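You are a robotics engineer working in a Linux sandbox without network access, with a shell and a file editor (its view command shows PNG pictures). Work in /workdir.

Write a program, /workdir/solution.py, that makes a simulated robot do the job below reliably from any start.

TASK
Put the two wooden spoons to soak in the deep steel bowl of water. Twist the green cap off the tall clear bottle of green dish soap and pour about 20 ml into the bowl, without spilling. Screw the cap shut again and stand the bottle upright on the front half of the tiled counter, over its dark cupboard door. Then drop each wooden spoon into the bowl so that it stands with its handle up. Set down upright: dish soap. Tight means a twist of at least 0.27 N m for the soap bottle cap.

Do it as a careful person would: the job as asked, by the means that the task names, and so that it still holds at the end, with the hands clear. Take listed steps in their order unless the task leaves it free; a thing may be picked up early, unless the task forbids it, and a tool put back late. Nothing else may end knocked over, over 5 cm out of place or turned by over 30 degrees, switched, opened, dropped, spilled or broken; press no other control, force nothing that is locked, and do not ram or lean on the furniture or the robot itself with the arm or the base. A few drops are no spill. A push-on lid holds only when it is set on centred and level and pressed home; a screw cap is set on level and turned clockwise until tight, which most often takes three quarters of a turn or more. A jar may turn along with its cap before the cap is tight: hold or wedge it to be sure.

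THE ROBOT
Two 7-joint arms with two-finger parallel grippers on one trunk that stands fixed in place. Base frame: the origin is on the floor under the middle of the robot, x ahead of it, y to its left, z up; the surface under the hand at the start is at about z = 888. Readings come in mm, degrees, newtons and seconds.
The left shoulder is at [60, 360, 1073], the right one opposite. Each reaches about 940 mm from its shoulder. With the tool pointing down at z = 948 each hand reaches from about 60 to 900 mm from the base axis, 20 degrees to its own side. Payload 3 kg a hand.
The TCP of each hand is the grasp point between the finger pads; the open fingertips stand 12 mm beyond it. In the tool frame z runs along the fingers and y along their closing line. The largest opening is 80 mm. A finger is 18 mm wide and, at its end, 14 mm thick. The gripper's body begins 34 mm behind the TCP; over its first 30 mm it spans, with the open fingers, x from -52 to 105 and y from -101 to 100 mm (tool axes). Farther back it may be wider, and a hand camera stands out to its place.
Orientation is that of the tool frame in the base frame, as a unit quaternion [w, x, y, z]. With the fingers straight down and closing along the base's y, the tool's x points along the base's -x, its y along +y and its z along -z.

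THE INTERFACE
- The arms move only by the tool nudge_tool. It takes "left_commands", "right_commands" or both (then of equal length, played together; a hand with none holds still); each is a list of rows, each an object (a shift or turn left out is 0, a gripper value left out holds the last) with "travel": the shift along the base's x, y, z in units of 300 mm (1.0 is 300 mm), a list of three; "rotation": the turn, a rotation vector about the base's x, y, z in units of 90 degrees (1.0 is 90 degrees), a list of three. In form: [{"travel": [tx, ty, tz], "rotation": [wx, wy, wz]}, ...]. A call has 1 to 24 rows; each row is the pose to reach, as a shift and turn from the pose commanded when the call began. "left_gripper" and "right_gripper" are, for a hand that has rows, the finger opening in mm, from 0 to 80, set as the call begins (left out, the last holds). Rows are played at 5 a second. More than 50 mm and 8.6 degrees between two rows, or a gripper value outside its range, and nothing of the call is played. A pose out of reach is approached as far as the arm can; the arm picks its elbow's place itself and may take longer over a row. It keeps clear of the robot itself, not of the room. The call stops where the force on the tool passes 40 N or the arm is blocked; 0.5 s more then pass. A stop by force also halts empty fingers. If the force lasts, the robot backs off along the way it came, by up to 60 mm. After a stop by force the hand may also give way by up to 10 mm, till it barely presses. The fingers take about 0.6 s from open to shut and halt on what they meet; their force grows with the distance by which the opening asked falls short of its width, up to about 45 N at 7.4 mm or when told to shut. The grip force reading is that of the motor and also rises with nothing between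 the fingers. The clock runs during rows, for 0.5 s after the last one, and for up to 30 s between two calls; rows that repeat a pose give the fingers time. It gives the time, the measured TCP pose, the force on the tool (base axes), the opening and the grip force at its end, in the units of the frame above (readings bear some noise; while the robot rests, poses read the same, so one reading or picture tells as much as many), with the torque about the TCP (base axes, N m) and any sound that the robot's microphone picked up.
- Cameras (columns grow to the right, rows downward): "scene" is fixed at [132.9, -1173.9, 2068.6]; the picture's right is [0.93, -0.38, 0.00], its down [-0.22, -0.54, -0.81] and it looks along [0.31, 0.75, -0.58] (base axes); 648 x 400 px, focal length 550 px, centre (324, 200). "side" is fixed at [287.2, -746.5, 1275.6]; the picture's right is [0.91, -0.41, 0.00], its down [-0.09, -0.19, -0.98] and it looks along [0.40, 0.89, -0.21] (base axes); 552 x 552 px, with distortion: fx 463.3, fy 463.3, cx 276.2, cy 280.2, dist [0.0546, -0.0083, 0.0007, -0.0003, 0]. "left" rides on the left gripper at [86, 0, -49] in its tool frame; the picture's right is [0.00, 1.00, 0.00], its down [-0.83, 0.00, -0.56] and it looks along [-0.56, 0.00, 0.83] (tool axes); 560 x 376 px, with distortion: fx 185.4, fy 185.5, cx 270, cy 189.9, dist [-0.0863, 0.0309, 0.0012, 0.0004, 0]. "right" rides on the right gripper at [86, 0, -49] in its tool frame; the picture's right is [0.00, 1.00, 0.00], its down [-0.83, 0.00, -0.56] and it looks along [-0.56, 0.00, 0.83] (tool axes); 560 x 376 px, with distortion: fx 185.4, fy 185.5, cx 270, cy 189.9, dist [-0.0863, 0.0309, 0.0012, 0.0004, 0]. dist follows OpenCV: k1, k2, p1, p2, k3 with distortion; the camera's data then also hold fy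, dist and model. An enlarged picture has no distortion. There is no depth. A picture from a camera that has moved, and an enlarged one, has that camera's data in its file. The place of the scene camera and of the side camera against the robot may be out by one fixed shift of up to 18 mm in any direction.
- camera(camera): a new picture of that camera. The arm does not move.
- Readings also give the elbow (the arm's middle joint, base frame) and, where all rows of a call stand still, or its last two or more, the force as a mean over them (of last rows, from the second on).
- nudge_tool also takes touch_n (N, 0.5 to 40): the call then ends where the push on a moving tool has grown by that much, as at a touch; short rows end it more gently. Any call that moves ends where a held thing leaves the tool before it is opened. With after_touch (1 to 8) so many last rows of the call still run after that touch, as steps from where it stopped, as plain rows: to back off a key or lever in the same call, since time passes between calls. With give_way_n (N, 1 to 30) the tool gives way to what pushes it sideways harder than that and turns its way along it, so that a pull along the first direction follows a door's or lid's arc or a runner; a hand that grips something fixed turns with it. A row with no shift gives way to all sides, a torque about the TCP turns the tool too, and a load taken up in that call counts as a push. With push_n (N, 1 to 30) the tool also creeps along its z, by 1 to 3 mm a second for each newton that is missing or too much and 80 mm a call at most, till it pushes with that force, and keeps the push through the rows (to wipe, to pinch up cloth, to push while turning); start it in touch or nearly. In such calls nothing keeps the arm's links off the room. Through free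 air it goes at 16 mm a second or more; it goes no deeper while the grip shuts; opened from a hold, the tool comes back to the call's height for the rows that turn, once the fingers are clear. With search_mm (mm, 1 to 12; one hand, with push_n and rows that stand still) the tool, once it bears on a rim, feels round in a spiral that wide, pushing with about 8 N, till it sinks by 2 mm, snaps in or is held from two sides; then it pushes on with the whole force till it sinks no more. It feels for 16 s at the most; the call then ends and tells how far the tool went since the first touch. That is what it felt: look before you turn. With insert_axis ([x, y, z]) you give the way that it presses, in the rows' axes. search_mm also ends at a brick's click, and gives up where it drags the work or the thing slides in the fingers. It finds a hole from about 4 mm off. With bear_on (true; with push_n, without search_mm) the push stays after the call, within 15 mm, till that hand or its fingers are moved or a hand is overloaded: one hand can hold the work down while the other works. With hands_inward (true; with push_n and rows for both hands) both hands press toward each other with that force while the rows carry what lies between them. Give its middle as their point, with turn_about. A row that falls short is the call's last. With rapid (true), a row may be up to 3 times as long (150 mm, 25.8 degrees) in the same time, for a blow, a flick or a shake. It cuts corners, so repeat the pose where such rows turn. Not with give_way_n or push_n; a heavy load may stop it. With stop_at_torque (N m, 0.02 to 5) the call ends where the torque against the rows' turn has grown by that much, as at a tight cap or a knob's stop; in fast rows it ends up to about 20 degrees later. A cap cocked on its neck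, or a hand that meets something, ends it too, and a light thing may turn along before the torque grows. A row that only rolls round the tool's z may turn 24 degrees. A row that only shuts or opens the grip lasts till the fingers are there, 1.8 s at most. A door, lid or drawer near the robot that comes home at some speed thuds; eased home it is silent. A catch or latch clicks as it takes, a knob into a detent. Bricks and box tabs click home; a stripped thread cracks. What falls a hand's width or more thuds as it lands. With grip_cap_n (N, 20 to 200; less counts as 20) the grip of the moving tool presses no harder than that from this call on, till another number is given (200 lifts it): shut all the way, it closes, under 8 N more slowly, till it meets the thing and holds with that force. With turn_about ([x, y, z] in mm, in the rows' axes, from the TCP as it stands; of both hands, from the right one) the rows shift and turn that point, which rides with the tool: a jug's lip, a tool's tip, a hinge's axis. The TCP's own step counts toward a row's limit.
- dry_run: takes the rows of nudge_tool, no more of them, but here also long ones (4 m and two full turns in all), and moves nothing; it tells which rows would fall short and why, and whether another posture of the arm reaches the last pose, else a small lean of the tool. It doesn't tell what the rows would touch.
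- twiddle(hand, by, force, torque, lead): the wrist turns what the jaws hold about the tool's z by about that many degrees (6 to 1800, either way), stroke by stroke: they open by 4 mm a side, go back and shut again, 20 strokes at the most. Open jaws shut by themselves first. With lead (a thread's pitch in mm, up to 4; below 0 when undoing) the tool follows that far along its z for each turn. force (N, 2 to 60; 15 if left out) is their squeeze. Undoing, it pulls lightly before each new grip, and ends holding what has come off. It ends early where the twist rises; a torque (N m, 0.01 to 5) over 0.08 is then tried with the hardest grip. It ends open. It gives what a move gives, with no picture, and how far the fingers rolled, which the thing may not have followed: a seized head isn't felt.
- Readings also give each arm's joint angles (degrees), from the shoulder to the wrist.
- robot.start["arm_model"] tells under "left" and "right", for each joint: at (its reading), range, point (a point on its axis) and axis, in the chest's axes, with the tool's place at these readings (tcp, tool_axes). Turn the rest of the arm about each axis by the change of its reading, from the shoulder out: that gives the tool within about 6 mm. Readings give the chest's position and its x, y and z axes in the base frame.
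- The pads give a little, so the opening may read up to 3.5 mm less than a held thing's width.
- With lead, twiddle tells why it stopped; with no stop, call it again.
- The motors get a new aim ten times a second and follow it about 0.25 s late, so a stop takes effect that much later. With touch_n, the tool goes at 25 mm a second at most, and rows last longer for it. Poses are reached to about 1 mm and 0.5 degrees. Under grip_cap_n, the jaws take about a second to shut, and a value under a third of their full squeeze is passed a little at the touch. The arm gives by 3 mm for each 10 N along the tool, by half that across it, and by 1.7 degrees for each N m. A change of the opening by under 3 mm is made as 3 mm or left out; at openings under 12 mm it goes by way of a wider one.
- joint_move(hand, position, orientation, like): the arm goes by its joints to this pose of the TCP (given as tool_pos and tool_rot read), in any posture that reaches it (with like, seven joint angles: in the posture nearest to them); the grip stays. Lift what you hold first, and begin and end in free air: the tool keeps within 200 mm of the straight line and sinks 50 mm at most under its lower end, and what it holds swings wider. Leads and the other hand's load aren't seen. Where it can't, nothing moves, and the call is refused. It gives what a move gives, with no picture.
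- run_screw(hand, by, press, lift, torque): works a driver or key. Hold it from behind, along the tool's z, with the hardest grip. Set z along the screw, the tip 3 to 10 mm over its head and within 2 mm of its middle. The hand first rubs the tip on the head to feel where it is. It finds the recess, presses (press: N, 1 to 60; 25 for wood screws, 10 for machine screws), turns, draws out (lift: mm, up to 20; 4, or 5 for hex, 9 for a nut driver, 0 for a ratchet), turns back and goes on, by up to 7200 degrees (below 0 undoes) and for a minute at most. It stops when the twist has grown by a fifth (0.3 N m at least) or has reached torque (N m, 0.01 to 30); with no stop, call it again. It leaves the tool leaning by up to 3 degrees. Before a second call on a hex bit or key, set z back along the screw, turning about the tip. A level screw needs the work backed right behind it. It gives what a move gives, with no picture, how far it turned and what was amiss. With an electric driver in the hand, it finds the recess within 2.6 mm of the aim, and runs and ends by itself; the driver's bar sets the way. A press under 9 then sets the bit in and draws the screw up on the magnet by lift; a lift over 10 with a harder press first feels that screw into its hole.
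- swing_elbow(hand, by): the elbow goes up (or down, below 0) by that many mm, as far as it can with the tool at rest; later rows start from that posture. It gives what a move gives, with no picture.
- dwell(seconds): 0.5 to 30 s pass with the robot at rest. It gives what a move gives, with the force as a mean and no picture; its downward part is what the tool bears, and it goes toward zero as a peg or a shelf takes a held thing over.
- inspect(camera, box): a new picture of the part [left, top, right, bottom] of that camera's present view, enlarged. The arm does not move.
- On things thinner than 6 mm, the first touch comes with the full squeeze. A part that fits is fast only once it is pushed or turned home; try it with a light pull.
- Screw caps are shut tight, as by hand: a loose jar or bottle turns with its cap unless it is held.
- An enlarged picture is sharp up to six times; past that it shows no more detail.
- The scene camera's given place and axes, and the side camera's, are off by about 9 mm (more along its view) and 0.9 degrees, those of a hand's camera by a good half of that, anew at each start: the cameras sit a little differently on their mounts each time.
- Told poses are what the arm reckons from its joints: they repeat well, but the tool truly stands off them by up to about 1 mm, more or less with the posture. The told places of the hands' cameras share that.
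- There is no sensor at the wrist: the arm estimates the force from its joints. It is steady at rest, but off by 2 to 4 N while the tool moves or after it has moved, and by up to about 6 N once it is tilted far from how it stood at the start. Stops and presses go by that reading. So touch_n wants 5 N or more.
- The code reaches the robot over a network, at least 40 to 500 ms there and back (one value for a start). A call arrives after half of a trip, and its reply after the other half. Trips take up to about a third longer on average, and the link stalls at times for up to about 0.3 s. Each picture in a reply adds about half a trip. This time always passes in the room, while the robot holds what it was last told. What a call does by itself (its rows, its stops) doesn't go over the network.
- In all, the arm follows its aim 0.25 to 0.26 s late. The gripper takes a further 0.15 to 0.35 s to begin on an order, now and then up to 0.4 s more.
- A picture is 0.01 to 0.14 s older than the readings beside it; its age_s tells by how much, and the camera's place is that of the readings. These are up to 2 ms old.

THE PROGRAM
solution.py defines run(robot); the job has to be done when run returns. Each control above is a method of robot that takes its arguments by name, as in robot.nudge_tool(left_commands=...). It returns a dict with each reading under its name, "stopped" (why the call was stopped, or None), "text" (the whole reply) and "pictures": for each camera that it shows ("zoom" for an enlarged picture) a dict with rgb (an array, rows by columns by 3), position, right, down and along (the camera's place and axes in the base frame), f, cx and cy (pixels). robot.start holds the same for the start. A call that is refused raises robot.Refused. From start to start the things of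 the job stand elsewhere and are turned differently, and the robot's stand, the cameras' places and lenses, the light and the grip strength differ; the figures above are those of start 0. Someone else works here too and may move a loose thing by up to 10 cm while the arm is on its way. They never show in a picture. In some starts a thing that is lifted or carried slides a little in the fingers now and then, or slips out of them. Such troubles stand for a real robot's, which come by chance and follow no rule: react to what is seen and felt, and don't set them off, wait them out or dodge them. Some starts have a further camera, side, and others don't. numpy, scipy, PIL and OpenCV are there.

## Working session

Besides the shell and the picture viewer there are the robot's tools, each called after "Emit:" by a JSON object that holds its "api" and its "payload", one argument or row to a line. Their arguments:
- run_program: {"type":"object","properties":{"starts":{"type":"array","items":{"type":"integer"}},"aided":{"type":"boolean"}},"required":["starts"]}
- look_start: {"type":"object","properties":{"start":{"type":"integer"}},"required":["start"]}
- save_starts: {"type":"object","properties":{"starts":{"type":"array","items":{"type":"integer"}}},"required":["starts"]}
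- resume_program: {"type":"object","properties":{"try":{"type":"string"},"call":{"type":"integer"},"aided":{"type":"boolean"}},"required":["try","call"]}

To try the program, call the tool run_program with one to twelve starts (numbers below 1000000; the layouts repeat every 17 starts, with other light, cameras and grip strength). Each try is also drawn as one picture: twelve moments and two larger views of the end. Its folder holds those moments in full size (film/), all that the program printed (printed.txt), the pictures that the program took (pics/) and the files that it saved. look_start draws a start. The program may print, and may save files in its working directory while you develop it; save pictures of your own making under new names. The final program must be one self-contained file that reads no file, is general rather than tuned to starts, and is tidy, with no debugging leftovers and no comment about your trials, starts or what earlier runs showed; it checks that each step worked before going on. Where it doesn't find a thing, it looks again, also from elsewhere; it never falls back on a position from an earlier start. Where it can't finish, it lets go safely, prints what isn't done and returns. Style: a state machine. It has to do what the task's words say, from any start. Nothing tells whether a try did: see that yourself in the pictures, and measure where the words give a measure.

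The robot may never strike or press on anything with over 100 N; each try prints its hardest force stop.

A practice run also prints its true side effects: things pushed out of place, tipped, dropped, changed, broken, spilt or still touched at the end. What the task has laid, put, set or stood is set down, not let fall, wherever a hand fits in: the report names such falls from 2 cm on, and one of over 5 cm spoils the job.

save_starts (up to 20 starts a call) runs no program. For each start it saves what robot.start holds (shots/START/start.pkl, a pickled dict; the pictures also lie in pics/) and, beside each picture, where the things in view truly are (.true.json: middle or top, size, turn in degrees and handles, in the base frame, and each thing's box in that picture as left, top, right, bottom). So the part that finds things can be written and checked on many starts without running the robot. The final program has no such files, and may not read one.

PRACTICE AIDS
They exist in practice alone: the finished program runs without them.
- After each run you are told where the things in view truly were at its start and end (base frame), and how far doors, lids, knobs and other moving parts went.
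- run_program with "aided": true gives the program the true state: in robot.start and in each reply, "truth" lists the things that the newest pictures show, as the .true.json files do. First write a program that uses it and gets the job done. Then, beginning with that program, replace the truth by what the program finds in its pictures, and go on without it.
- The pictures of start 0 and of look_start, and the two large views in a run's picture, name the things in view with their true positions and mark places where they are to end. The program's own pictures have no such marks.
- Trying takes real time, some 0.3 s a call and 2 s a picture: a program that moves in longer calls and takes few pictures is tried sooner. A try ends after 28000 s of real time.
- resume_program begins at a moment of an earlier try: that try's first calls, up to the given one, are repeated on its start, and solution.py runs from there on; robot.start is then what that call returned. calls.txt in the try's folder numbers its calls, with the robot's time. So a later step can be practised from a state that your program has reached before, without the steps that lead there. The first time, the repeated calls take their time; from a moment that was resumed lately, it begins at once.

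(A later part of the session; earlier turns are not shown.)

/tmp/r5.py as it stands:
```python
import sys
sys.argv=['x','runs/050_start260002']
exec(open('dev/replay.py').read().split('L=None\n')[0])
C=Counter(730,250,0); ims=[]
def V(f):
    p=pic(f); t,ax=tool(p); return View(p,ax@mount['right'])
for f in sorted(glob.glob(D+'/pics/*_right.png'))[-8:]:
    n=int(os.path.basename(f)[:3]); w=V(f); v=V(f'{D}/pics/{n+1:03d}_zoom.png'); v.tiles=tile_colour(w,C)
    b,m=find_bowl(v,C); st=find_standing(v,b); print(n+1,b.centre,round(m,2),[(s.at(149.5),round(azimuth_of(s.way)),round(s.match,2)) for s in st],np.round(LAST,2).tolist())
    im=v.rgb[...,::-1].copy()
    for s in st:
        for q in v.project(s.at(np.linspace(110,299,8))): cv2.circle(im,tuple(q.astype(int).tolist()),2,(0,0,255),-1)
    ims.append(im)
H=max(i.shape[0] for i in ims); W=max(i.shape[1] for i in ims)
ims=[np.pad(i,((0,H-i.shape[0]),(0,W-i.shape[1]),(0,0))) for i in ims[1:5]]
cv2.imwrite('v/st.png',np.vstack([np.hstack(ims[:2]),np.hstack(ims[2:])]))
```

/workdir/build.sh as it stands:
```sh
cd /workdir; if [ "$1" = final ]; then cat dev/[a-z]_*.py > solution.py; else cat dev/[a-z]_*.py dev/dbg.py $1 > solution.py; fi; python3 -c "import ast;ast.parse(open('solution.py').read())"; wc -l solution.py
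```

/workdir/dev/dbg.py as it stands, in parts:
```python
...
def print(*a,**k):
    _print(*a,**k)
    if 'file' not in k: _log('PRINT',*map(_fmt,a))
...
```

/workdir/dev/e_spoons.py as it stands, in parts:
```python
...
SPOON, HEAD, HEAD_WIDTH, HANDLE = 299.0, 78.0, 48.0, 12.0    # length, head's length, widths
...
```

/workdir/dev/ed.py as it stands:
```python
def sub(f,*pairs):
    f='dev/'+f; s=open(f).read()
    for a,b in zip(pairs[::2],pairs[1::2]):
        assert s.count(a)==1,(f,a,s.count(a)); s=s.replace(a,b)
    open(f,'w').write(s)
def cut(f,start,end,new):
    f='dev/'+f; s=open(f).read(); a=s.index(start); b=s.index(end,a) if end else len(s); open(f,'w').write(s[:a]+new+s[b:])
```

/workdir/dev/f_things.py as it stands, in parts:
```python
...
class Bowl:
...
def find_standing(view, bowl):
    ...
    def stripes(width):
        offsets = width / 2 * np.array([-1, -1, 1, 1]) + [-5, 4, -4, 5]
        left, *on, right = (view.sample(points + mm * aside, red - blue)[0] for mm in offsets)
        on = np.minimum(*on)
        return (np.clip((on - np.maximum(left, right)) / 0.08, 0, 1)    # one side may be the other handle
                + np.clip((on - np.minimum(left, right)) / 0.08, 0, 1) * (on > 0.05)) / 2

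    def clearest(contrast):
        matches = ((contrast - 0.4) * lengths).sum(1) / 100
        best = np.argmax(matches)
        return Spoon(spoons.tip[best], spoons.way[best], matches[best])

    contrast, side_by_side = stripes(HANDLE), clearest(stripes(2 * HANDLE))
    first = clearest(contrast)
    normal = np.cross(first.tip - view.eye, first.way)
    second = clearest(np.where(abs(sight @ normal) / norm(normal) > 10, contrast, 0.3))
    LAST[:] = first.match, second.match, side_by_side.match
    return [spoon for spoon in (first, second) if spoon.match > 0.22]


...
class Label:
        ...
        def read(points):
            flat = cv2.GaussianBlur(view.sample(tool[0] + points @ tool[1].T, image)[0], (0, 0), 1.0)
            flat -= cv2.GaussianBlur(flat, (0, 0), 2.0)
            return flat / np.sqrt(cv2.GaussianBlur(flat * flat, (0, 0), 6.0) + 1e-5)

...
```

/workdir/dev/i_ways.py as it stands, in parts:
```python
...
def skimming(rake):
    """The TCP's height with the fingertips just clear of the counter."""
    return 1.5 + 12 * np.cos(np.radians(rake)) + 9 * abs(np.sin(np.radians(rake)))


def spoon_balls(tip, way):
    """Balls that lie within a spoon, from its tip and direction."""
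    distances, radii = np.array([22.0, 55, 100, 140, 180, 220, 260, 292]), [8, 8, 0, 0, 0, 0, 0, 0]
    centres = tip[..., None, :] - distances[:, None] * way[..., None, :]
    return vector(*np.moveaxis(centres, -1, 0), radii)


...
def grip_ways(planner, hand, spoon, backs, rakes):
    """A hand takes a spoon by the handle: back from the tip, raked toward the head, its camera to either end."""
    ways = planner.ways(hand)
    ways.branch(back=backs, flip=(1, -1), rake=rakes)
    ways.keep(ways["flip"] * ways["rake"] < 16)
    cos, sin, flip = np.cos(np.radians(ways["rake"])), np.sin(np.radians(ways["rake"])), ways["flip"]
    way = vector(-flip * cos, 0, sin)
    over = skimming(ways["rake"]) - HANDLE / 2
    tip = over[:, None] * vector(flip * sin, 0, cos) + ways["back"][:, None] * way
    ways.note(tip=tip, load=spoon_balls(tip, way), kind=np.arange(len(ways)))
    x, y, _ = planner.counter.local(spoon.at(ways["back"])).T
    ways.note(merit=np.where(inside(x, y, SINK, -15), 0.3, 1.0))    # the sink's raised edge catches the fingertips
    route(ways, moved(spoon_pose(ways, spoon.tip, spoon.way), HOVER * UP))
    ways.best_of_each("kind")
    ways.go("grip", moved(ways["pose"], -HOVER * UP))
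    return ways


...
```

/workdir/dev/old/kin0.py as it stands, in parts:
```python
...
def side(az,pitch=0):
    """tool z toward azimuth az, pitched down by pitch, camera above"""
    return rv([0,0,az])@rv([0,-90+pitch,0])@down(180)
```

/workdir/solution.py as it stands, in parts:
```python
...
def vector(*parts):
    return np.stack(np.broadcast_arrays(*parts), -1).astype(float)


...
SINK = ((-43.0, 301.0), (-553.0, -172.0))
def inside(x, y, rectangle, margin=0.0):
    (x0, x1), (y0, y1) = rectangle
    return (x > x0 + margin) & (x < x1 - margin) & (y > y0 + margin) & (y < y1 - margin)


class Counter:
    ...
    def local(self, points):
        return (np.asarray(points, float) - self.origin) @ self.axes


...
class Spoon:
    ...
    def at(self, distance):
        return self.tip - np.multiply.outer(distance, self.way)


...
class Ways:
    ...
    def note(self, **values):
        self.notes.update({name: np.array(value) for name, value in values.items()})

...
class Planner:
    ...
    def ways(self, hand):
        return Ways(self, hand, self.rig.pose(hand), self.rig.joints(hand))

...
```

```bash
cd /workdir && cat > /tmp/e6.py <<'EOF'
exec(open('dev/ed.py').read())
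sub('f_things.py','''    contrast, side_by_side = stripes(HANDLE), clearest(stripes(2 * HANDLE))
    first = clearest(contrast)
''','''    side_by_side = clearest(stripes(2 * HANDLE))
    if side_by_side.match > 0.45:
        return [side_by_side] * 2
    contrast = stripes(HANDLE)
    first = clearest(contrast)
''','''    LAST[:] = first.match, second.match, side_by_side.match
''','')
EOF
python3 /tmp/e6.py; sed -n '/^def find_standing/,/^def pool_size/p' dev/f_things.py; cat /tmp/r6_?.txt | awk '$1==1 && $2<0.42'; python3 - <<'EOF'
import cv2,numpy as np,json
D='/workdir/runs/050_start260004/pics/'
ims=[cv2.imread(D+f'{n}_zoom.png') for n in (292,294,244,246)]
for n in (292,294): print(json.load(open(D+f'{n}_zoom.json')))
H=max(i.shape[0] for i in ims); W=max(i.shape[1] for i in ims)
ims=[np.pad(i,((0,H-i.shape[0]),(0,W-i.shape[1]),(0,0))) for i in ims]
cv2.imwrite('/workdir/v/st.png',np.vstack([np.hstack(ims[:2]),np.hstack(ims[2:])]))
EOF
```

```text
def find_standing(view, bowl):
    """Up to two spoons that lean on the rim, by their handles: lines of warmer colour that end as a spoon does."""
    spoons = leaning_spoon(bowl, *choices(np.arange(0, 360, 2), np.arange(-48, 9, 8), np.arange(-40, 41, 5)))
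    distances = np.arange(110, SPOON - 5, 6)
    points = spoons.tip[:, None] - distances[:, None] * spoons.way[:, None]
    (red, _, blue), sight = np.moveaxis(view.colours(), -1, 0), points - view.eye
    aside = np.cross(sight / norm(sight)[..., None], spoons.way[:, None])
    lengths = 6 * norm(aside)    # as they appear
    aside /= norm(aside)[..., None]
    depth = (bowl.centre - points) @ bowl.axes[:, 2]
    through_rim = points + sight * (depth / (sight @ bowl.axes[:, 2]))[..., None]
    lengths *= (depth <= 0) | (norm(through_rim - bowl.centre) < RIM_RADIUS - 5)

    def stripes(width):
        offsets = width / 2 * np.array([-1, -1, 1, 1]) + [-5, 4, -4, 5]
        left, *on, right = (view.sample(points + mm * aside, red - blue)[0] for mm in offsets)
        on = np.minimum(*on)
        return (np.clip((on - np.maximum(left, right)) / 0.08, 0, 1)    # one side may be the other handle
                + np.clip((on - np.minimum(left, right)) / 0.08, 0, 1) * (on > 0.05)) / 2

    def clearest(contrast):
        matches = ((contrast - 0.4) * lengths).sum(1) / 100
        best = np.argmax(matches)
        return Spoon(spoons.tip[best], spoons.way[best], matches[best])

    side_by_side = clearest(stripes(2 * HANDLE))
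    if side_by_side.match > 0.45:
        return [side_by_side] * 2
    contrast = stripes(HANDLE)
    first = clearest(contrast)
    normal = np.cross(first.tip - view.eye, first.way)
    second = clearest(np.where(abs(sight @ normal) / norm(normal) > 10, contrast, 0.3))
    return [spoon for spoon in (first, second) if spoon.match > 0.22]


def pool_size(height):
1 0.19 0.16 0.06 031_start11
1 0.41 0.01 0.01 046_start52009
1 0.33 0.07 -0.01 049_start140011
1 0.3 0.08 -0.0 049_start140011
1 0.39 0.06 -0.01 049_start140011
{'position': [622.5, 65.4, 1059.2], 'right': [0.7313, 0.6821, 0.0045], 'down': [0.5619, -0.6062, 0.5629], 'along': [0.3866, -0.4091, -0.8266], 'f': 248.8, 'cx': 282.4, 'cy': 271.8, 'age_s': 0.02}
{'position': [626.6, 58.9, 976.0], 'right': [0.7192, 0.6947, 0.0], 'down': [0.5746, -0.5949, 0.5621], 'along': [0.3906, -0.4043, -0.8271], 'f': 189.2, 'cx': 285.9, 'cy': 214.0, 'age_s': 0.025}
```

View /workdir/v/st.png

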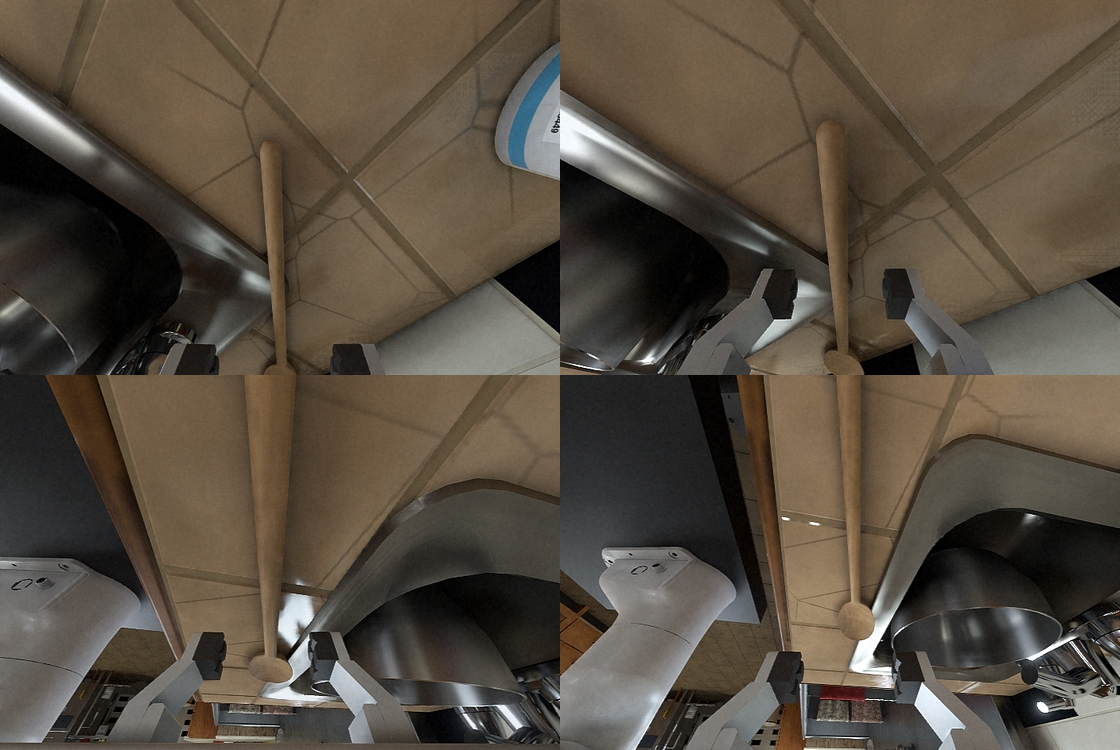

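```bash
cd /workdir && cat > /tmp/e7.py <<'EOF'
exec(open('dev/ed.py').read())
sub('i_ways.py','''    way = vector(-flip * cos, 0, sin)
    over = skimming(ways["rake"]) - HANDLE / 2
''','''    way = vector(-flip * cos, 0, sin)
    x, y, _ = planner.counter.local(spoon.at(ways["back"])).T
    on_edge = inside(x, y, SINK, -15)    # the sink's raised edge is in the fingertips' way
    over = skimming(ways["rake"]) + 1.5 * on_edge - HANDLE / 2
''','''    ways.note(tip=tip, load=spoon_balls(tip, way), kind=np.arange(len(ways)))
    x, y, _ = planner.counter.local(spoon.at(ways["back"])).T
    ways.note(merit=np.where(inside(x, y, SINK, -15), 0.3, 1.0))    # the sink's raised edge catches the fingertips
''','''    ways.note(tip=tip, load=spoon_balls(tip, way), kind=np.arange(len(ways)), merit=np.where(on_edge, 0.3, 1.0))
''')
sub('f_things.py','''    """Up to two spoons that lean on the rim, by their handles: lines of warmer colour that end as a spoon does."""''',
'''    """Up to two spoons that lean on the rim, by their handles: stripes of warmer colour, apart or side by side."""''')
EOF
python3 /tmp/e7.py && sh build.sh final && grep -n '.\{121,\}' solution.py; grep -n LAST solution.py; python3 /tmp/r5.py | cut -c1-170 | head -5; timeout 300 python3 dev/t5.py 6 4; cp solution.py runs/final_v4.py; python3 -c "print([(n,n%17) for n in range(370000,370030)])"
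```

```text
1758 solution.py
1214:LAST_PORTION = 4.0                   # what is missing beyond this is poured by halves, in case the bottle slips
1598:        decay = -np.log(max(1 - min(missing, (missing + LAST_PORTION) / 2) / loose, 0.25))
right [ 4.1 -2.3  3.5] 0.85
left [-12.   -7.1   7.2] 0.86
280 [ 826.7 -132.6  910.8] 0.76 [(array([859.8, -55.8, 906.1]), -96, np.float64(0.65))] [0, 0, 0]
308 [ 826.6 -132.7  910.5] 0.76 [(array([857.9, -71.6, 888.4]), -112, np.float64(0.91)), (array([857.9, -71.6, 888.4]), -112, np.float64(0.91))] [0, 0, 0]
318 [ 826.9 -131.8  911.6] 0.72 [(array([859.3, -76.2, 885.2]), -113, np.float64(0.83)), (array([859.3, -76.2, 885.2]), -113, np.float64(0.83))] [0, 0, 0]
L6 G[430. 150.] foot[70. 70.]
   nudge r [ 353. -195.] -77 m0.22 d205 f1 r22
   soak_ r [ -65. -356.] -79 m0.95 d270 f1 r12 s90 g20
   soak_ r [ 309. -218.] -48 m0.66 d250 f-1 r0 s60 g20  40s
L4 G[730. 250.] foot[-70.  70.]
   shift l [ -63. -239.] -87 m1.00 d230 f1 r0 lift55 draw0
   soak_ r [ -95. -330.] -90 m1.00 d270 f-1 r12 s60 g50
   shift l [ 189. -128.] -5 m1.00 d230 f-1 r15 lift55 draw0
   shift r [ -95. -160.] 90 m0.88 d100 f1 r0 lift55 draw0
   soak_ r [ -95. -330.] 90 m0.54 d270 f-1 r12 s60 g20  45s
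[(370000, 12), (370001, 13), (370002, 14), (370003, 15), (370004, 16), (370005, 0), (370006, 1), (370007, 2), (370008, 3), (370009, 4), (370010, 5), (370011, 6), (370012, 7), (370013, 8), (370014, 9), (370015, 10), (370016, 11), (370017, 12), (370018, 13), (370019, 14), (370020, 15), (370021, 16), (370022, 0), (370023, 1), (370024, 2), (370025, 3), (370026, 4), (370027, 5), (370028, 6), (370029, 7)]
```

Emit:
{"api": "run_program", "payload": {
  "starts": [370000,370001,370002,370003,370004,370005,370006,370007,370008,370009,370010,370011],
  "aided": false
}}

```text
start 370000: the program ran to its end; ended at 544 s after 265 calls; force stops 0; side effects: none; picture: runs/051_start370000/film.png
truly, at the start (base frame, mm): dish soap bottle middle [713.0, 252.0, 1019.0], turned -54.0 degrees; mixer bowl middle [788.0, -138.0, 835.0], turned -90.0 degrees; tiled counter top [680.0, 250.0, 888.0], turned -90.0 degrees; wooden spoon middle [551.0, 48.0, 896.0], turned 84.0 degrees; wooden spoon middle [910.0, 110.0, 896.0], turned -17.0 degrees; soap bottle cap middle [713.0, 252.0, 1148.0], turned -54.0 degrees
truly, at the end (base frame, mm): dish soap bottle middle [664.0, 323.0, 1019.0], turned 80.0 degrees; mixer bowl middle [785.0, -138.0, 835.0], turned -88.0 degrees; tiled counter top [680.0, 250.0, 888.0], turned -90.0 degrees; wooden spoon middle [801.0, -71.0, 889.0], turned -115.0 degrees; wooden spoon middle [763.0, -70.0, 893.0], turned -79.0 degrees; soap bottle cap middle [664.0, 323.0, 1148.0], turned 129.0 degrees
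truly, parts that move: hand sink cold tap turns from 0 (shut) to 90 (open) degrees: 0 at the start, 0 to 0 on the way, 0 at the end; hand sink hot tap turns from 0 (shut) to 90 (open) degrees: 0 at the start, 0 to 0 on the way, 0 at the end; hand soap pump slides from 0 (shut) to 13 (open) mm: -0 at the start, -0 to -0 on the way, -0 at the end; microwave timer dial turns from 0 (shut) to 300 (open) degrees: 0 at the start, 0 to 0 on the way, 0 at the end
shift spoon: the spoon is no longer where it lay
Done, with 21 ml of soap.

start 370001: the program ran to its end; ended at 624 s after 295 calls; force stops 0; side effects: none; picture: runs/051_start370001/film.png
truly, at the start (base frame, mm): dish soap bottle middle [577.0, 227.0, 1019.0], turned 41.0 degrees; mixer bowl middle [738.0, -188.0, 835.0], turned -90.0 degrees; tiled counter top [630.0, 200.0, 888.0], turned -90.0 degrees; wooden spoon middle [527.0, -150.0, 896.0], turned 108.0 degrees; wooden spoon middle [778.0, 126.0, 896.0], turned -129.0 degrees; soap bottle cap middle [577.0, 227.0, 1148.0], turned 41.0 degrees; bottle cap middle [856.0, 318.0, 1118.0], turned -90.0 degrees
truly, at the end (base frame, mm): dish soap bottle middle [657.0, 245.0, 1019.0], turned 80.0 degrees; mixer bowl middle [735.0, -188.0, 835.0], turned -87.0 degrees; tiled counter top [630.0, 200.0, 888.0], turned -90.0 degrees; wooden spoon middle [760.0, -126.0, 889.0], turned -119.0 degrees; wooden spoon middle [691.0, -123.0, 893.0], turned -64.0 degrees; soap bottle cap middle [657.0, 245.0, 1148.0], turned 121.0 degrees; microwave timer dial middle [671.0, 656.0, 1397.0], turned to 0.0 degrees (shut 0.0, open 300.0)
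truly, parts that move: hand sink cold tap turns from 0 (shut) to 90 (open) degrees: 0 at the start, 0 to 0 on the way, 0 at the end; hand sink hot tap turns from 0 (shut) to 90 (open) degrees: 0 at the start, 0 to 0 on the way, 0 at the end; hand soap pump slides from 0 (shut) to 13 (open) mm: -0 at the start, -0 to -0 on the way, -0 at the end; microwave timer dial turns from 0 (shut) to 300 (open) degrees: 0 at the start, 0 to 0 on the way, 0 at the end
shift spoon: the left hand did not arrive (stopped in row 5 (left hand): the held thing left the tool; the commanded pose is now the measured one)
Done, with 18 ml of soap.

start 370002: the program ran to its end; ended at 485 s after 226 calls; force stops 0; side effects: none; picture: runs/051_start370002/film.png
truly, at the start (base frame, mm): dish soap bottle middle [733.0, 171.0, 1019.0], turned -101.0 degrees; mixer bowl middle [838.0, -237.0, 835.0], turned -90.0 degrees; tiled counter top [730.0, 150.0, 888.0], turned -90.0 degrees; wooden spoon middle [633.0, -269.0, 896.0], turned -73.0 degrees; wooden spoon middle [912.0, 39.0, 896.0], turned 14.0 degrees; soap bottle cap middle [733.0, 171.0, 1148.0], turned -101.0 degrees
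truly, at the end (base frame, mm): dish soap bottle middle [656.0, 239.0, 1019.0], turned 88.0 degrees; mixer bowl middle [835.0, -238.0, 835.0], turned -88.0 degrees; tiled counter top [730.0, 150.0, 888.0], turned -90.0 degrees; wooden spoon middle [852.0, -171.0, 889.0], turned -116.0 degrees; wooden spoon middle [864.0, -184.0, 894.0], turned -123.0 degrees; soap bottle cap middle [656.0, 239.0, 1148.0], turned 126.0 degrees
truly, parts that move: hand sink cold tap turns from 0 (shut) to 90 (open) degrees: 0 at the start, 0 to 0 on the way, 0 at the end; hand sink hot tap turns from 0 (shut) to 90 (open) degrees: 0 at the start, 0 to 0 on the way, 0 at the end; hand soap pump slides from 0 (shut) to 13 (open) mm: -0 at the start, -0 to -0 on the way, -0 at the end
Done, with 18 ml of soap.

start 370003: the program ran to its end; ended at 572 s after 248 calls; force stops 0; side effects: none; picture: runs/051_start370003/film.png
truly, at the start (base frame, mm): dish soap bottle middle [684.0, 277.0, 1019.0], turned 140.0 degrees; mixer bowl middle [788.0, -137.0, 835.0], turned -90.0 degrees; tiled counter top [680.0, 250.0, 888.0], turned -90.0 degrees; wooden spoon middle [572.0, -19.0, 896.0], turned 94.0 degrees; wooden spoon middle [805.0, 209.0, 896.0], turned 85.0 degrees; soap bottle cap middle [684.0, 277.0, 1148.0], turned 141.0 degrees
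truly, at the end (base frame, mm): dish soap bottle middle [669.0, 301.0, 1019.0], turned 79.0 degrees; mixer bowl middle [785.0, -138.0, 835.0], turned -87.0 degrees; tiled counter top [680.0, 250.0, 888.0], turned -90.0 degrees; wooden spoon middle [822.0, -83.0, 889.0], turned -130.0 degrees; wooden spoon middle [759.0, -67.0, 893.0], turned -79.0 degrees; soap bottle cap middle [669.0, 301.0, 1148.0], turned 128.0 degrees
truly, parts that move: hand sink cold tap turns from 0 (shut) to 90 (open) degrees: 0 at the start, 0 to 0 on the way, 0 at the end; hand sink hot tap turns from 0 (shut) to 90 (open) degrees: 0 at the start, 0 to 0 on the way, 0 at the end; hand soap pump slides from 0 (shut) to 13 (open) mm: -0 at the start, -0 to -0 on the way, -0 at the end; microwave timer dial turns from 0 (shut) to 300 (open) degrees: 0 at the start, 0 to 0 on the way, 0 at the end
Done, with 19 ml of soap.

start 370004: the program ran to its end; ended at 483 s after 236 calls; force stops 0; side effects: none; picture: runs/051_start370004/film.png
truly, at the start (base frame, mm): dish soap bottle middle [595.0, 233.0, 1019.0], turned -15.0 degrees; mixer bowl middle [738.0, -188.0, 835.0], turned -90.0 degrees; tiled counter top [630.0, 200.0, 888.0], turned -90.0 degrees; wooden spoon middle [547.0, -33.0, 896.0], turned -111.0 degrees; wooden spoon middle [717.0, 181.0, 896.0], turned 97.0 degrees; soap bottle cap middle [595.0, 233.0, 1148.0], turned -15.0 degrees
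truly, at the end (base frame, mm): dish soap bottle middle [597.0, 289.0, 1019.0], turned 72.0 degrees; mixer bowl middle [735.0, -188.0, 835.0], turned -87.0 degrees; tiled counter top [630.0, 200.0, 888.0], turned -90.0 degrees; wooden spoon middle [749.0, -120.0, 889.0], turned -108.0 degrees; wooden spoon middle [689.0, -126.0, 890.0], turned -60.0 degrees; soap bottle cap middle [597.0, 289.0, 1148.0], turned 111.0 degrees
truly, parts that move: hand sink cold tap turns from 0 (shut) to 90 (open) degrees: 0 at the start, 0 to 0 on the way, 0 at the end; hand sink hot tap turns from 0 (shut) to 90 (open) degrees: 0 at the start, 0 to 0 on the way, 0 at the end; hand soap pump slides from 0 (shut) to 13 (open) mm: -0 at the start, -0 to -0 on the way, -0 at the end
Done, with 19 ml of soap.

start 370005: the program ran to its end; ended at 689 s after 293 calls; force stops 0; side effects: none; picture: runs/051_start370005/film.png
truly, at the start (base frame, mm): dish soap bottle middle [631.0, 208.0, 1019.0], turned 1.0 degrees; mixer bowl middle [738.0, -188.0, 835.0], turned -90.0 degrees; tiled counter top [630.0, 200.0, 888.0], turned -90.0 degrees; wooden spoon middle [514.0, 32.0, 896.0], turned -91.0 degrees; wooden spoon middle [867.0, 113.0, 896.0], turned -3.0 degrees; soap bottle cap middle [631.0, 208.0, 1148.0], turned 1.0 degrees; bottle cap middle [818.0, 318.0, 1118.0], turned -90.0 degrees; almond milk bottle middle [818.0, 318.0, 1000.0], turned -90.0 degrees
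truly, at the end (base frame, mm): dish soap bottle middle [659.0, 246.0, 1019.0], turned 80.0 degrees; mixer bowl middle [735.0, -188.0, 835.0], turned -87.0 degrees; tiled counter top [630.0, 200.0, 888.0], turned -90.0 degrees; wooden spoon middle [753.0, -122.0, 889.0], turned -111.0 degrees; wooden spoon middle [690.0, -125.0, 891.0], turned -61.0 degrees; soap bottle cap middle [659.0, 246.0, 1148.0], turned 120.0 degrees; microwave timer dial middle [671.0, 656.0, 1397.0], turned to 0.0 degrees (shut 0.0, open 300.0)
truly, parts that move: hand sink cold tap turns from 0 (shut) to 90 (open) degrees: 0 at the start, 0 to 0 on the way, 0 at the end; hand sink hot tap turns from 0 (shut) to 90 (open) degrees: 0 at the start, 0 to 0 on the way, 0 at the end; hand soap pump slides from 0 (shut) to 13 (open) mm: -0 at the start, -0 to -0 on the way, -0 at the end; microwave timer dial turns from 0 (shut) to 300 (open) degrees: 0 at the start, 0 to 0 on the way, 0 at the end
soak spoon: the spoon is no longer where it lay
Done, with 19 ml of soap.

start 370006: the program ran to its end; ended at 646 s after 329 calls; force stops 0; side effects: none; picture: runs/051_start370006/film.png
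truly, at the start (base frame, mm): dish soap bottle middle [571.0, 267.0, 1019.0], turned 27.0 degrees; mixer bowl middle [738.0, -138.0, 835.0], turned -90.0 degrees; tiled counter top [630.0, 250.0, 888.0], turned -90.0 degrees; wooden spoon middle [544.0, -145.0, 896.0], turned 74.0 degrees; wooden spoon middle [789.0, 136.0, 896.0], turned -171.0 degrees; soap bottle cap middle [571.0, 267.0, 1148.0], turned 27.0 degrees; microwave timer dial middle [671.0, 706.0, 1397.0], turned to 0.0 degrees (shut 0.0, open 300.0); bottle cap middle [847.0, 368.0, 1118.0], turned -90.0 degrees
truly, at the end (base frame, mm): dish soap bottle middle [631.0, 344.0, 1019.0], turned 85.0 degrees; mixer bowl middle [735.0, -138.0, 835.0], turned -87.0 degrees; tiled counter top [630.0, 250.0, 888.0], turned -90.0 degrees; wooden spoon middle [750.0, -70.0, 889.0], turned -108.0 degrees; wooden spoon middle [760.0, -79.0, 894.0], turned -119.0 degrees; soap bottle cap middle [631.0, 344.0, 1148.0], turned 134.0 degrees
truly, parts that move: microwave timer dial turns from 0 (shut) to 300 (open) degrees: 0 at the start, 0 to 0 on the way, 0 at the end; hand sink cold tap turns from 0 (shut) to 90 (open) degrees: 0 at the start, 0 to 0 on the way, 0 at the end; hand sink hot tap turns from 0 (shut) to 90 (open) degrees: 0 at the start, 0 to 0 on the way, 0 at the end; hand soap pump slides from 0 (shut) to 13 (open) mm: -0 at the start, -0 to -0 on the way, -0 at the end
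shift spoon: the spoon is no longer where it lay
shift spoon: the left hand did not arrive (stopped in row 4 (left hand): the held thing left the tool; the commanded pose is now the measured one)
Done, with 18 ml of soap.

start 370007: the program ran to its end; ended at 668 s after 265 calls; force stops 1, the hardest at 40 N; side effects: none; picture: runs/051_start370007/film.png
truly, at the start (base frame, mm): dish soap bottle middle [662.0, 156.0, 1019.0], turned -174.0 degrees; mixer bowl middle [788.0, -237.0, 835.0], turned -90.0 degrees; tiled counter top [680.0, 150.0, 888.0], turned -90.0 degrees; wooden spoon middle [564.0, -214.0, 896.0], turned -90.0 degrees; wooden spoon middle [907.0, 56.0, 896.0], turned 175.0 degrees; soap bottle cap middle [662.0, 156.0, 1148.0], turned -174.0 degrees; bottle cap middle [867.0, 268.0, 1118.0], turned -90.0 degrees
truly, at the end (base frame, mm): dish soap bottle middle [667.0, 240.0, 1019.0], turned 90.0 degrees; mixer bowl middle [785.0, -238.0, 835.0], turned -86.0 degrees; tiled counter top [680.0, 150.0, 888.0], turned -90.0 degrees; wooden spoon middle [816.0, -179.0, 889.0], turned -131.0 degrees; wooden spoon middle [751.0, -171.0, 893.0], turned -73.0 degrees; soap bottle cap middle [667.0, 240.0, 1148.0], turned 127.0 degrees
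truly, parts that move: hand sink cold tap turns from 0 (shut) to 90 (open) degrees: 0 at the start, 0 to 0 on the way, 0 at the end; hand sink hot tap turns from 0 (shut) to 90 (open) degrees: 0 at the start, 0 to 0 on the way, 0 at the end; hand soap pump slides from 0 (shut) to 13 (open) mm: -0 at the start, -0 to -0 on the way, -0 at the end; microwave timer dial turns from 0 (shut) to 300 (open) degrees: 0 at the start, 0 to 0 on the way, 0 at the end
soak spoon: the spoon is no longer where it lay
Done, with 19 ml of soap.

start 370008: the program ran to its end; ended at 479 s after 220 calls; force stops 0; side effects: dish soap tipped; picture: runs/051_start370008/film.png
truly, at the start (base frame, mm): dish soap bottle middle [681.0, 251.0, 1019.0], turned 175.0 degrees; mixer bowl middle [788.0, -137.0, 835.0], turned -90.0 degrees; tiled counter top [680.0, 250.0, 888.0], turned -90.0 degrees; wooden spoon middle [596.0, -235.0, 896.0], turned 103.0 degrees; wooden spoon middle [826.0, 122.0, 896.0], turned 1.0 degrees; soap bottle cap middle [681.0, 251.0, 1148.0], turned 175.0 degrees
truly, at the end (base frame, mm): dish soap bottle middle [379.0, 178.0, 24.0], turned -178.0 degrees; mixer bowl middle [785.0, -138.0, 835.0], turned -88.0 degrees; tiled counter top [680.0, 250.0, 888.0], turned -90.0 degrees; wooden spoon middle [808.0, -75.0, 889.0], turned -121.0 degrees; wooden spoon middle [587.0, -156.0, 896.0], turned -91.0 degrees
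truly, parts that move: hand sink cold tap turns from 0 (shut) to 90 (open) degrees: 0 at the start, 0 to 0 on the way, 0 at the end; hand sink hot tap turns from 0 (shut) to 90 (open) degrees: 0 at the start, 0 to 0 on the way, 0 at the end; hand soap pump slides from 0 (shut) to 13 (open) mm: -0 at the start, -0 to -0 on the way, -0 at the end; microwave timer dial turns from 0 (shut) to 300 (open) degrees: 0 at the start, 0 to 0 on the way, 0 at the end
survey: the soap bottle is not to be seen standing
survey: the soap bottle is not to be seen standing
survey: the soap bottle is not to be seen standing
survey: the soap bottle is not to be seen standing
survey: the soap bottle is not to be seen standing
survey: the soap bottle is not to be seen standing
survey: the soap bottle is not to be seen standing
Not done: standing both spoons in the bowl

start 370009: the program ran to its end; ended at 583 s after 292 calls; force stops 0; side effects: none; picture: runs/051_start370009/film.png
truly, at the start (base frame, mm): dish soap bottle middle [746.0, 265.0, 1019.0], turned -15.0 degrees; mixer bowl middle [838.0, -137.0, 835.0], turned -90.0 degrees; tiled counter top [730.0, 250.0, 888.0], turned -90.0 degrees; wooden spoon middle [667.0, 11.0, 896.0], turned -87.0 degrees; wooden spoon middle [919.0, 122.0, 896.0], turned -5.0 degrees; soap bottle cap middle [746.0, 265.0, 1148.0], turned -15.0 degrees
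truly, at the end (base frame, mm): dish soap bottle middle [668.0, 340.0, 1019.0], turned 72.0 degrees; mixer bowl middle [838.0, -138.0, 835.0], turned -87.0 degrees; tiled counter top [730.0, 250.0, 888.0], turned -90.0 degrees; wooden spoon middle [854.0, -69.0, 889.0], turned -116.0 degrees; wooden spoon middle [877.0, -84.0, 892.0], turned -131.0 degrees; soap bottle cap middle [668.0, 340.0, 1148.0], turned 122.0 degrees
truly, parts that move: hand sink cold tap turns from 0 (shut) to 90 (open) degrees: 0 at the start, 0 to 0 on the way, 0 at the end; hand sink hot tap turns from 0 (shut) to 90 (open) degrees: 0 at the start, 0 to 0 on the way, 0 at the end; hand soap pump slides from 0 (shut) to 13 (open) mm: -0 at the start, -0 to -0 on the way, -0 at the end; microwave timer dial turns from 0 (shut) to 300 (open) degrees: 0 at the start, 0 to 0 on the way, 0 at the end
Done, with 18 ml of soap.

start 370010: the program ran to its end; ended at 507 s after 252 calls; force stops 0; side effects: none; picture: runs/051_start370010/film.png
truly, at the start (base frame, mm): dish soap bottle middle [690.0, 204.0, 1019.0], turned 145.0 degrees; mixer bowl middle [788.0, -187.0, 835.0], turned -90.0 degrees; tiled counter top [680.0, 200.0, 888.0], turned -90.0 degrees; wooden spoon middle [601.0, -61.0, 896.0], turned 70.0 degrees; wooden spoon middle [911.0, 64.0, 896.0], turned -12.0 degrees; soap bottle cap middle [690.0, 204.0, 1148.0], turned 145.0 degrees; bottle cap middle [885.0, 318.0, 1118.0], turned -90.0 degrees
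truly, at the end (base frame, mm): dish soap bottle middle [621.0, 292.0, 1019.0], turned 85.0 degrees; mixer bowl middle [785.0, -188.0, 835.0], turned -88.0 degrees; tiled counter top [680.0, 200.0, 888.0], turned -90.0 degrees; wooden spoon middle [798.0, -118.0, 890.0], turned -114.0 degrees; wooden spoon middle [826.0, -137.0, 890.0], turned -131.0 degrees; soap bottle cap middle [621.0, 292.0, 1148.0], turned 122.0 degrees
truly, parts that move: hand sink cold tap turns from 0 (shut) to 90 (open) degrees: 0 at the start, 0 to 0 on the way, 0 at the end; hand sink hot tap turns from 0 (shut) to 90 (open) degrees: 0 at the start, 0 to 0 on the way, 0 at the end; hand soap pump slides from 0 (shut) to 13 (open) mm: -0 at the start, -0 to -0 on the way, -0 at the end; microwave timer dial turns from 0 (shut) to 300 (open) degrees: 0 at the start, 0 to 0 on the way, 0 at the end
shift spoon: the spoon is no longer where it lay
Done, with 19 ml of soap.

start 370011: the program ran to its end; ended at 639 s after 300 calls; force stops 0; side effects: none; picture: runs/051_start370011/film.png
truly, at the start (base frame, mm): dish soap bottle middle [430.0, 162.0, 1019.0], turned 61.0 degrees; mixer bowl middle [538.0, -237.0, 835.0], turned -90.0 degrees; tiled counter top [430.0, 150.0, 888.0], turned -90.0 degrees; wooden spoon middle [365.0, -206.0, 896.0], turned -79.0 degrees; wooden spoon middle [783.0, -45.0, 896.0], turned -77.0 degrees; bottle cap middle [652.0, 268.0, 1118.0], turned -90.0 degrees; soap bottle cap middle [430.0, 162.0, 1148.0], turned 62.0 degrees; hand soap pump middle [804.0, 223.0, 1157.0], slid to -0.0 (shut 0.0, open 13.0); almond milk bottle middle [652.0, 268.0, 1000.0], turned -90.0 degrees; hand gel bottle middle [739.0,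 164.0, 980.0], turned -50.0 degrees; hand soap bottle middle [805.0, 228.0, 1008.0], turned 170.0 degrees; bottle brush middle [805.0, 298.0, 1052.0], turned -90.0 degrees; small jar middle [805.0, 298.0, 953.0], turned -90.0 degrees; microwave timer dial middle [470.0, 606.0, 1397.0], turned to 0.0 degrees (shut 0.0, open 300.0)
truly, at the end (base frame, mm): dish soap bottle middle [501.0, 198.0, 1019.0], turned 81.0 degrees; mixer bowl middle [537.0, -238.0, 835.0], turned -87.0 degrees; tiled counter top [430.0, 150.0, 888.0], turned -90.0 degrees; wooden spoon middle [527.0, -167.0, 888.0], turned -82.0 degrees; wooden spoon middle [580.0, -182.0, 895.0], turned -125.0 degrees; microwave timer dial middle [470.0, 606.0, 1397.0], turned to 0.0 degrees (shut 0.0, open 300.0); soap bottle cap middle [501.0, 198.0, 1148.0], turned 160.0 degrees; bottle cap middle [652.0, 268.0, 1118.0], turned -90.0 degrees
truly, parts that move: hand soap pump slides from 0 (shut) to 13 (open) mm: -0 at the start, -0 to -0 on the way, -0 at the end; microwave timer dial turns from 0 (shut) to 300 (open) degrees: 0 at the start, 0 to 0 on the way, 0 at the end; hand sink cold tap turns from 0 (shut) to 90 (open) degrees: 0 at the start, 0 to 0 on the way, 0 at the end; hand sink hot tap turns from 0 (shut) to 90 (open) degrees: 0 at the start, 0 to 0 on the way, 0 at the end
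soak spoon: the spoon is no longer where it lay
Done, with 19 ml of soap.
```

```bash
cd /workdir; ls runs/051_start370008/film; awk '{printf "%s:%s:%s ", $1,$2,substr($4,1,3)}' runs/051_start370008/calls.txt | tr ' ' '\n' | sed -n 120,222p | tr '\n' ' '; echo; python3 - <<'EOF'
import json,glob
for f in sorted(glob.glob('/workdir/runs/051_start370008/pics/*.json'))[-48:]:
    p=json.load(open(f)); print(f.split('/')[-1][:-5],p['position'],p['along'],p['f'])
EOF
```

```text
00_0s.png
01_18s.png
02_46s.png
03_65s.png
04_109s.png
05_134s.png
06_176s.png
07_207s.png
08_273s.png
09_332s.png
10_415s.png
11_479s.png
120:253.8:nud 121:257.7:nud 122:257.9:ins 123:259.8:nud 124:262.0:nud 125:262.2:ins 126:264.6:nud 127:266.0:nud 128:267.2:nud 129:269.2:nud 130:271.0:nud 131:273.1:nud 132:275.1:nud 133:276.9:nud 134:277.2:ins 135:282.4:nud 136:283.5:nud 137:286.3:nud 138:286.6:cam 139:286.9:cam 140:287.4:ins 141:288.2:ins 142:288.6:ins 143:289.0:ins 144:289.4:ins 145:296.6:nud 146:300.4:nud 147:314.5:nud 148:314.7:ins 149:317.4:nud 150:317.7:ins 151:320.5:nud 152:322.3:nud 153:324.3:nud 154:329.0:nud 155:331.6:nud 156:339.2:nud 157:341.7:nud 158:343.5:nud 159:345.2:nud 160:347.2:nud 161:350.9:nud 162:352.4:joi 163:356.0:nud 164:356.3:cam 165:356.7:cam 166:357.1:ins 167:357.9:ins 168:358.3:ins 169:358.7:ins 170:359.1:ins 171:366.8:nud 172:370.6:nud 173:393.1:nud 174:395.4:nud 175:395.7:ins 176:398.4:nud 177:398.6:ins 178:401.7:nud 179:403.5:nud 180:405.4:nud 181:410.2:nud 182:415.0:nud 183:417.8:nud 184:420.9:nud 185:422.7:nud 186:424.5:nud 187:427.0:nud 188:431.2:nud 189:433.2:joi 190:437.0:nud 191:438.6:joi 192:438.9:cam 193:439.3:cam 194:441.6:nud 195:443.5:nud 196:445.2:joi 197:445.4:cam 198:445.8:cam 199:448.2:nud 200:450.4:nud 201:450.7:cam 202:451.1:cam 203:453.3:nud 204:455.3:nud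 205:455.6:cam 206:455.9:cam 207:458.2:nud 208:460.2:nud 209:460.4:cam 210:460.8:cam 211:463.0:nud 212:465.0:nud 213:465.3:cam 214:465.7:cam 215:468.1:nud 216:470.4:nud 217:470.7:cam 218:471.0:cam 219:474.9:nud 220:478.5:nud 
094_zoom [651.5, 245.5, 1099.7] [0.1179, 0.8218, -0.5575] 461.7
097_zoom [651.5, 244.9, 1073.7] [0.1244, 0.821, -0.5573] 461.7
100_zoom [414.8, 383.8, 1047.1] [0.7679, -0.2504, -0.5896] 1095.1
104_zoom [665.9, -214.6, 1148.3] [-0.0169, 0.0982, -0.9951] 174.1
106_zoom [788.0, -229.0, 1067.2] [0.0736, -0.3989, -0.9141] 461.7
111_zoom [649.6, 245.7, 1099.3] [0.1243, 0.8207, -0.5576] 461.7
113_zoom [651.2, 245.1, 1073.4] [0.124, 0.8206, -0.5579] 461.7
117_zoom [414.1, 383.7, 1045.9] [0.7738, -0.2545, -0.5799] 1096.7
120_zoom [665.1, -214.2, 1148.1] [-0.0135, 0.0982, -0.9951] 174.1
122_zoom [788.0, -228.8, 1068.6] [0.0676, -0.3989, -0.9145] 461.7
128_zoom [651.4, 245.4, 1099.7] [0.1195, 0.8214, -0.5577] 461.7
130_zoom [650.7, 244.4, 1073.4] [0.1262, 0.8204, -0.5578] 461.7
133_zoom [414.7, 384.5, 1047.1] [0.7657, -0.2574, -0.5895] 1095.1
149_zoom [596.6, 362.3, 1272.1] [0.4007, -0.3911, -0.8286] 659.1
152_zoom [597.0, 361.4, 1196.6] [0.401, -0.3983, -0.8249] 490.0
162_zoom [597.8, 363.7, 1271.2] [0.3963, -0.3943, -0.8291] 659.1
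166_left [535.2, 164.5, 1270.4] [0.6876, -0.0017, -0.726] 185.4
167_right [532.0, -145.9, 1273.4] [0.6842, 0.0012, -0.7294] 185.4
168_zoom [532.0, -145.9, 1273.3] [0.6842, 0.0012, -0.7294] 393.2
169_zoom [535.2, 164.6, 1270.5] [0.6876, -0.0019, -0.726] 380.9
171_zoom [535.2, 164.6, 1270.5] [0.6876, -0.0019, -0.726] 554.0
172_zoom [532.0, -145.9, 1273.4] [0.6842, 0.0012, -0.7294] 316.8
173_zoom [532.0, -145.9, 1273.4] [0.6842, 0.0013, -0.7294] 439.2
178_zoom [609.6, -279.8, 1079.2] [0.0857, -0.3666, -0.9264] 260.0
180_zoom [605.3, -271.8, 993.3] [0.0855, -0.3668, -0.9264] 180.2
196_left [536.0, 164.9, 1271.5] [0.6835, 0.0006, -0.7299] 185.4
197_right [530.8, -145.5, 1272.3] [0.6898, 0.001, -0.7241] 185.4
198_zoom [530.8, -145.6, 1272.2] [0.6898, 0.0011, -0.7241] 391.7
199_zoom [536.0, 164.9, 1271.4] [0.6833, 0.0007, -0.7301] 383.9
200_zoom [536.0, 164.9, 1271.4] [0.6833, 0.0007, -0.7301] 550.9
201_zoom [530.8, -145.6, 1272.3] [0.6898, 0.001, -0.7241] 313.7
202_zoom [530.8, -145.6, 1272.3] [0.6898, 0.001, -0.7241] 437.1
209_zoom [851.0, 124.2, 1096.9] [-0.0749, -0.002, -0.9972] 358.8
211_zoom [851.3, 127.3, 1012.1] [-0.0744, -0.002, -0.9972] 229.5
228_left [535.6, 164.4, 1271.3] [0.6825, 0.0009, -0.7309] 185.4
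229_right [531.3, -144.0, 1273.0] [0.6854, -0.0046, -0.7282] 185.4
233_left [535.8, 219.5, 1256.1] [0.6826, 0.0008, -0.7308] 185.4
234_right [531.5, -90.9, 1257.3] [0.6857, 0.0011, -0.7279] 185.4
237_left [500.5, 120.2, 1295.6] [0.6883, 0.0019, -0.7255] 185.4
238_right [496.2, -191.0, 1297.6] [0.6859, 0.0012, -0.7277] 185.4
241_left [480.6, 189.8, 1270.7] [0.6877, 0.0029, -0.726] 185.4
242_right [476.4, -120.6, 1272.8] [0.6858, 0.0013, -0.7278] 185.4
246_left [535.9, 165.7, 1271.0] [0.6827, -0.0054, -0.7307] 185.4
247_right [531.8, -145.9, 1272.9] [0.6857, 0.0014, -0.7278] 185.4
250_left [535.9, 219.5, 1256.1] [0.6823, 0.0003, -0.731] 185.4
251_right [532.1, -91.2, 1257.6] [0.6857, 0.0014, -0.7278] 185.4
254_left [500.4, 119.1, 1296.0] [0.6853, 0.0055, -0.7283] 185.4
255_right [496.3, -189.9, 1297.3] [0.686, 0.0015, -0.7277] 185.4
```

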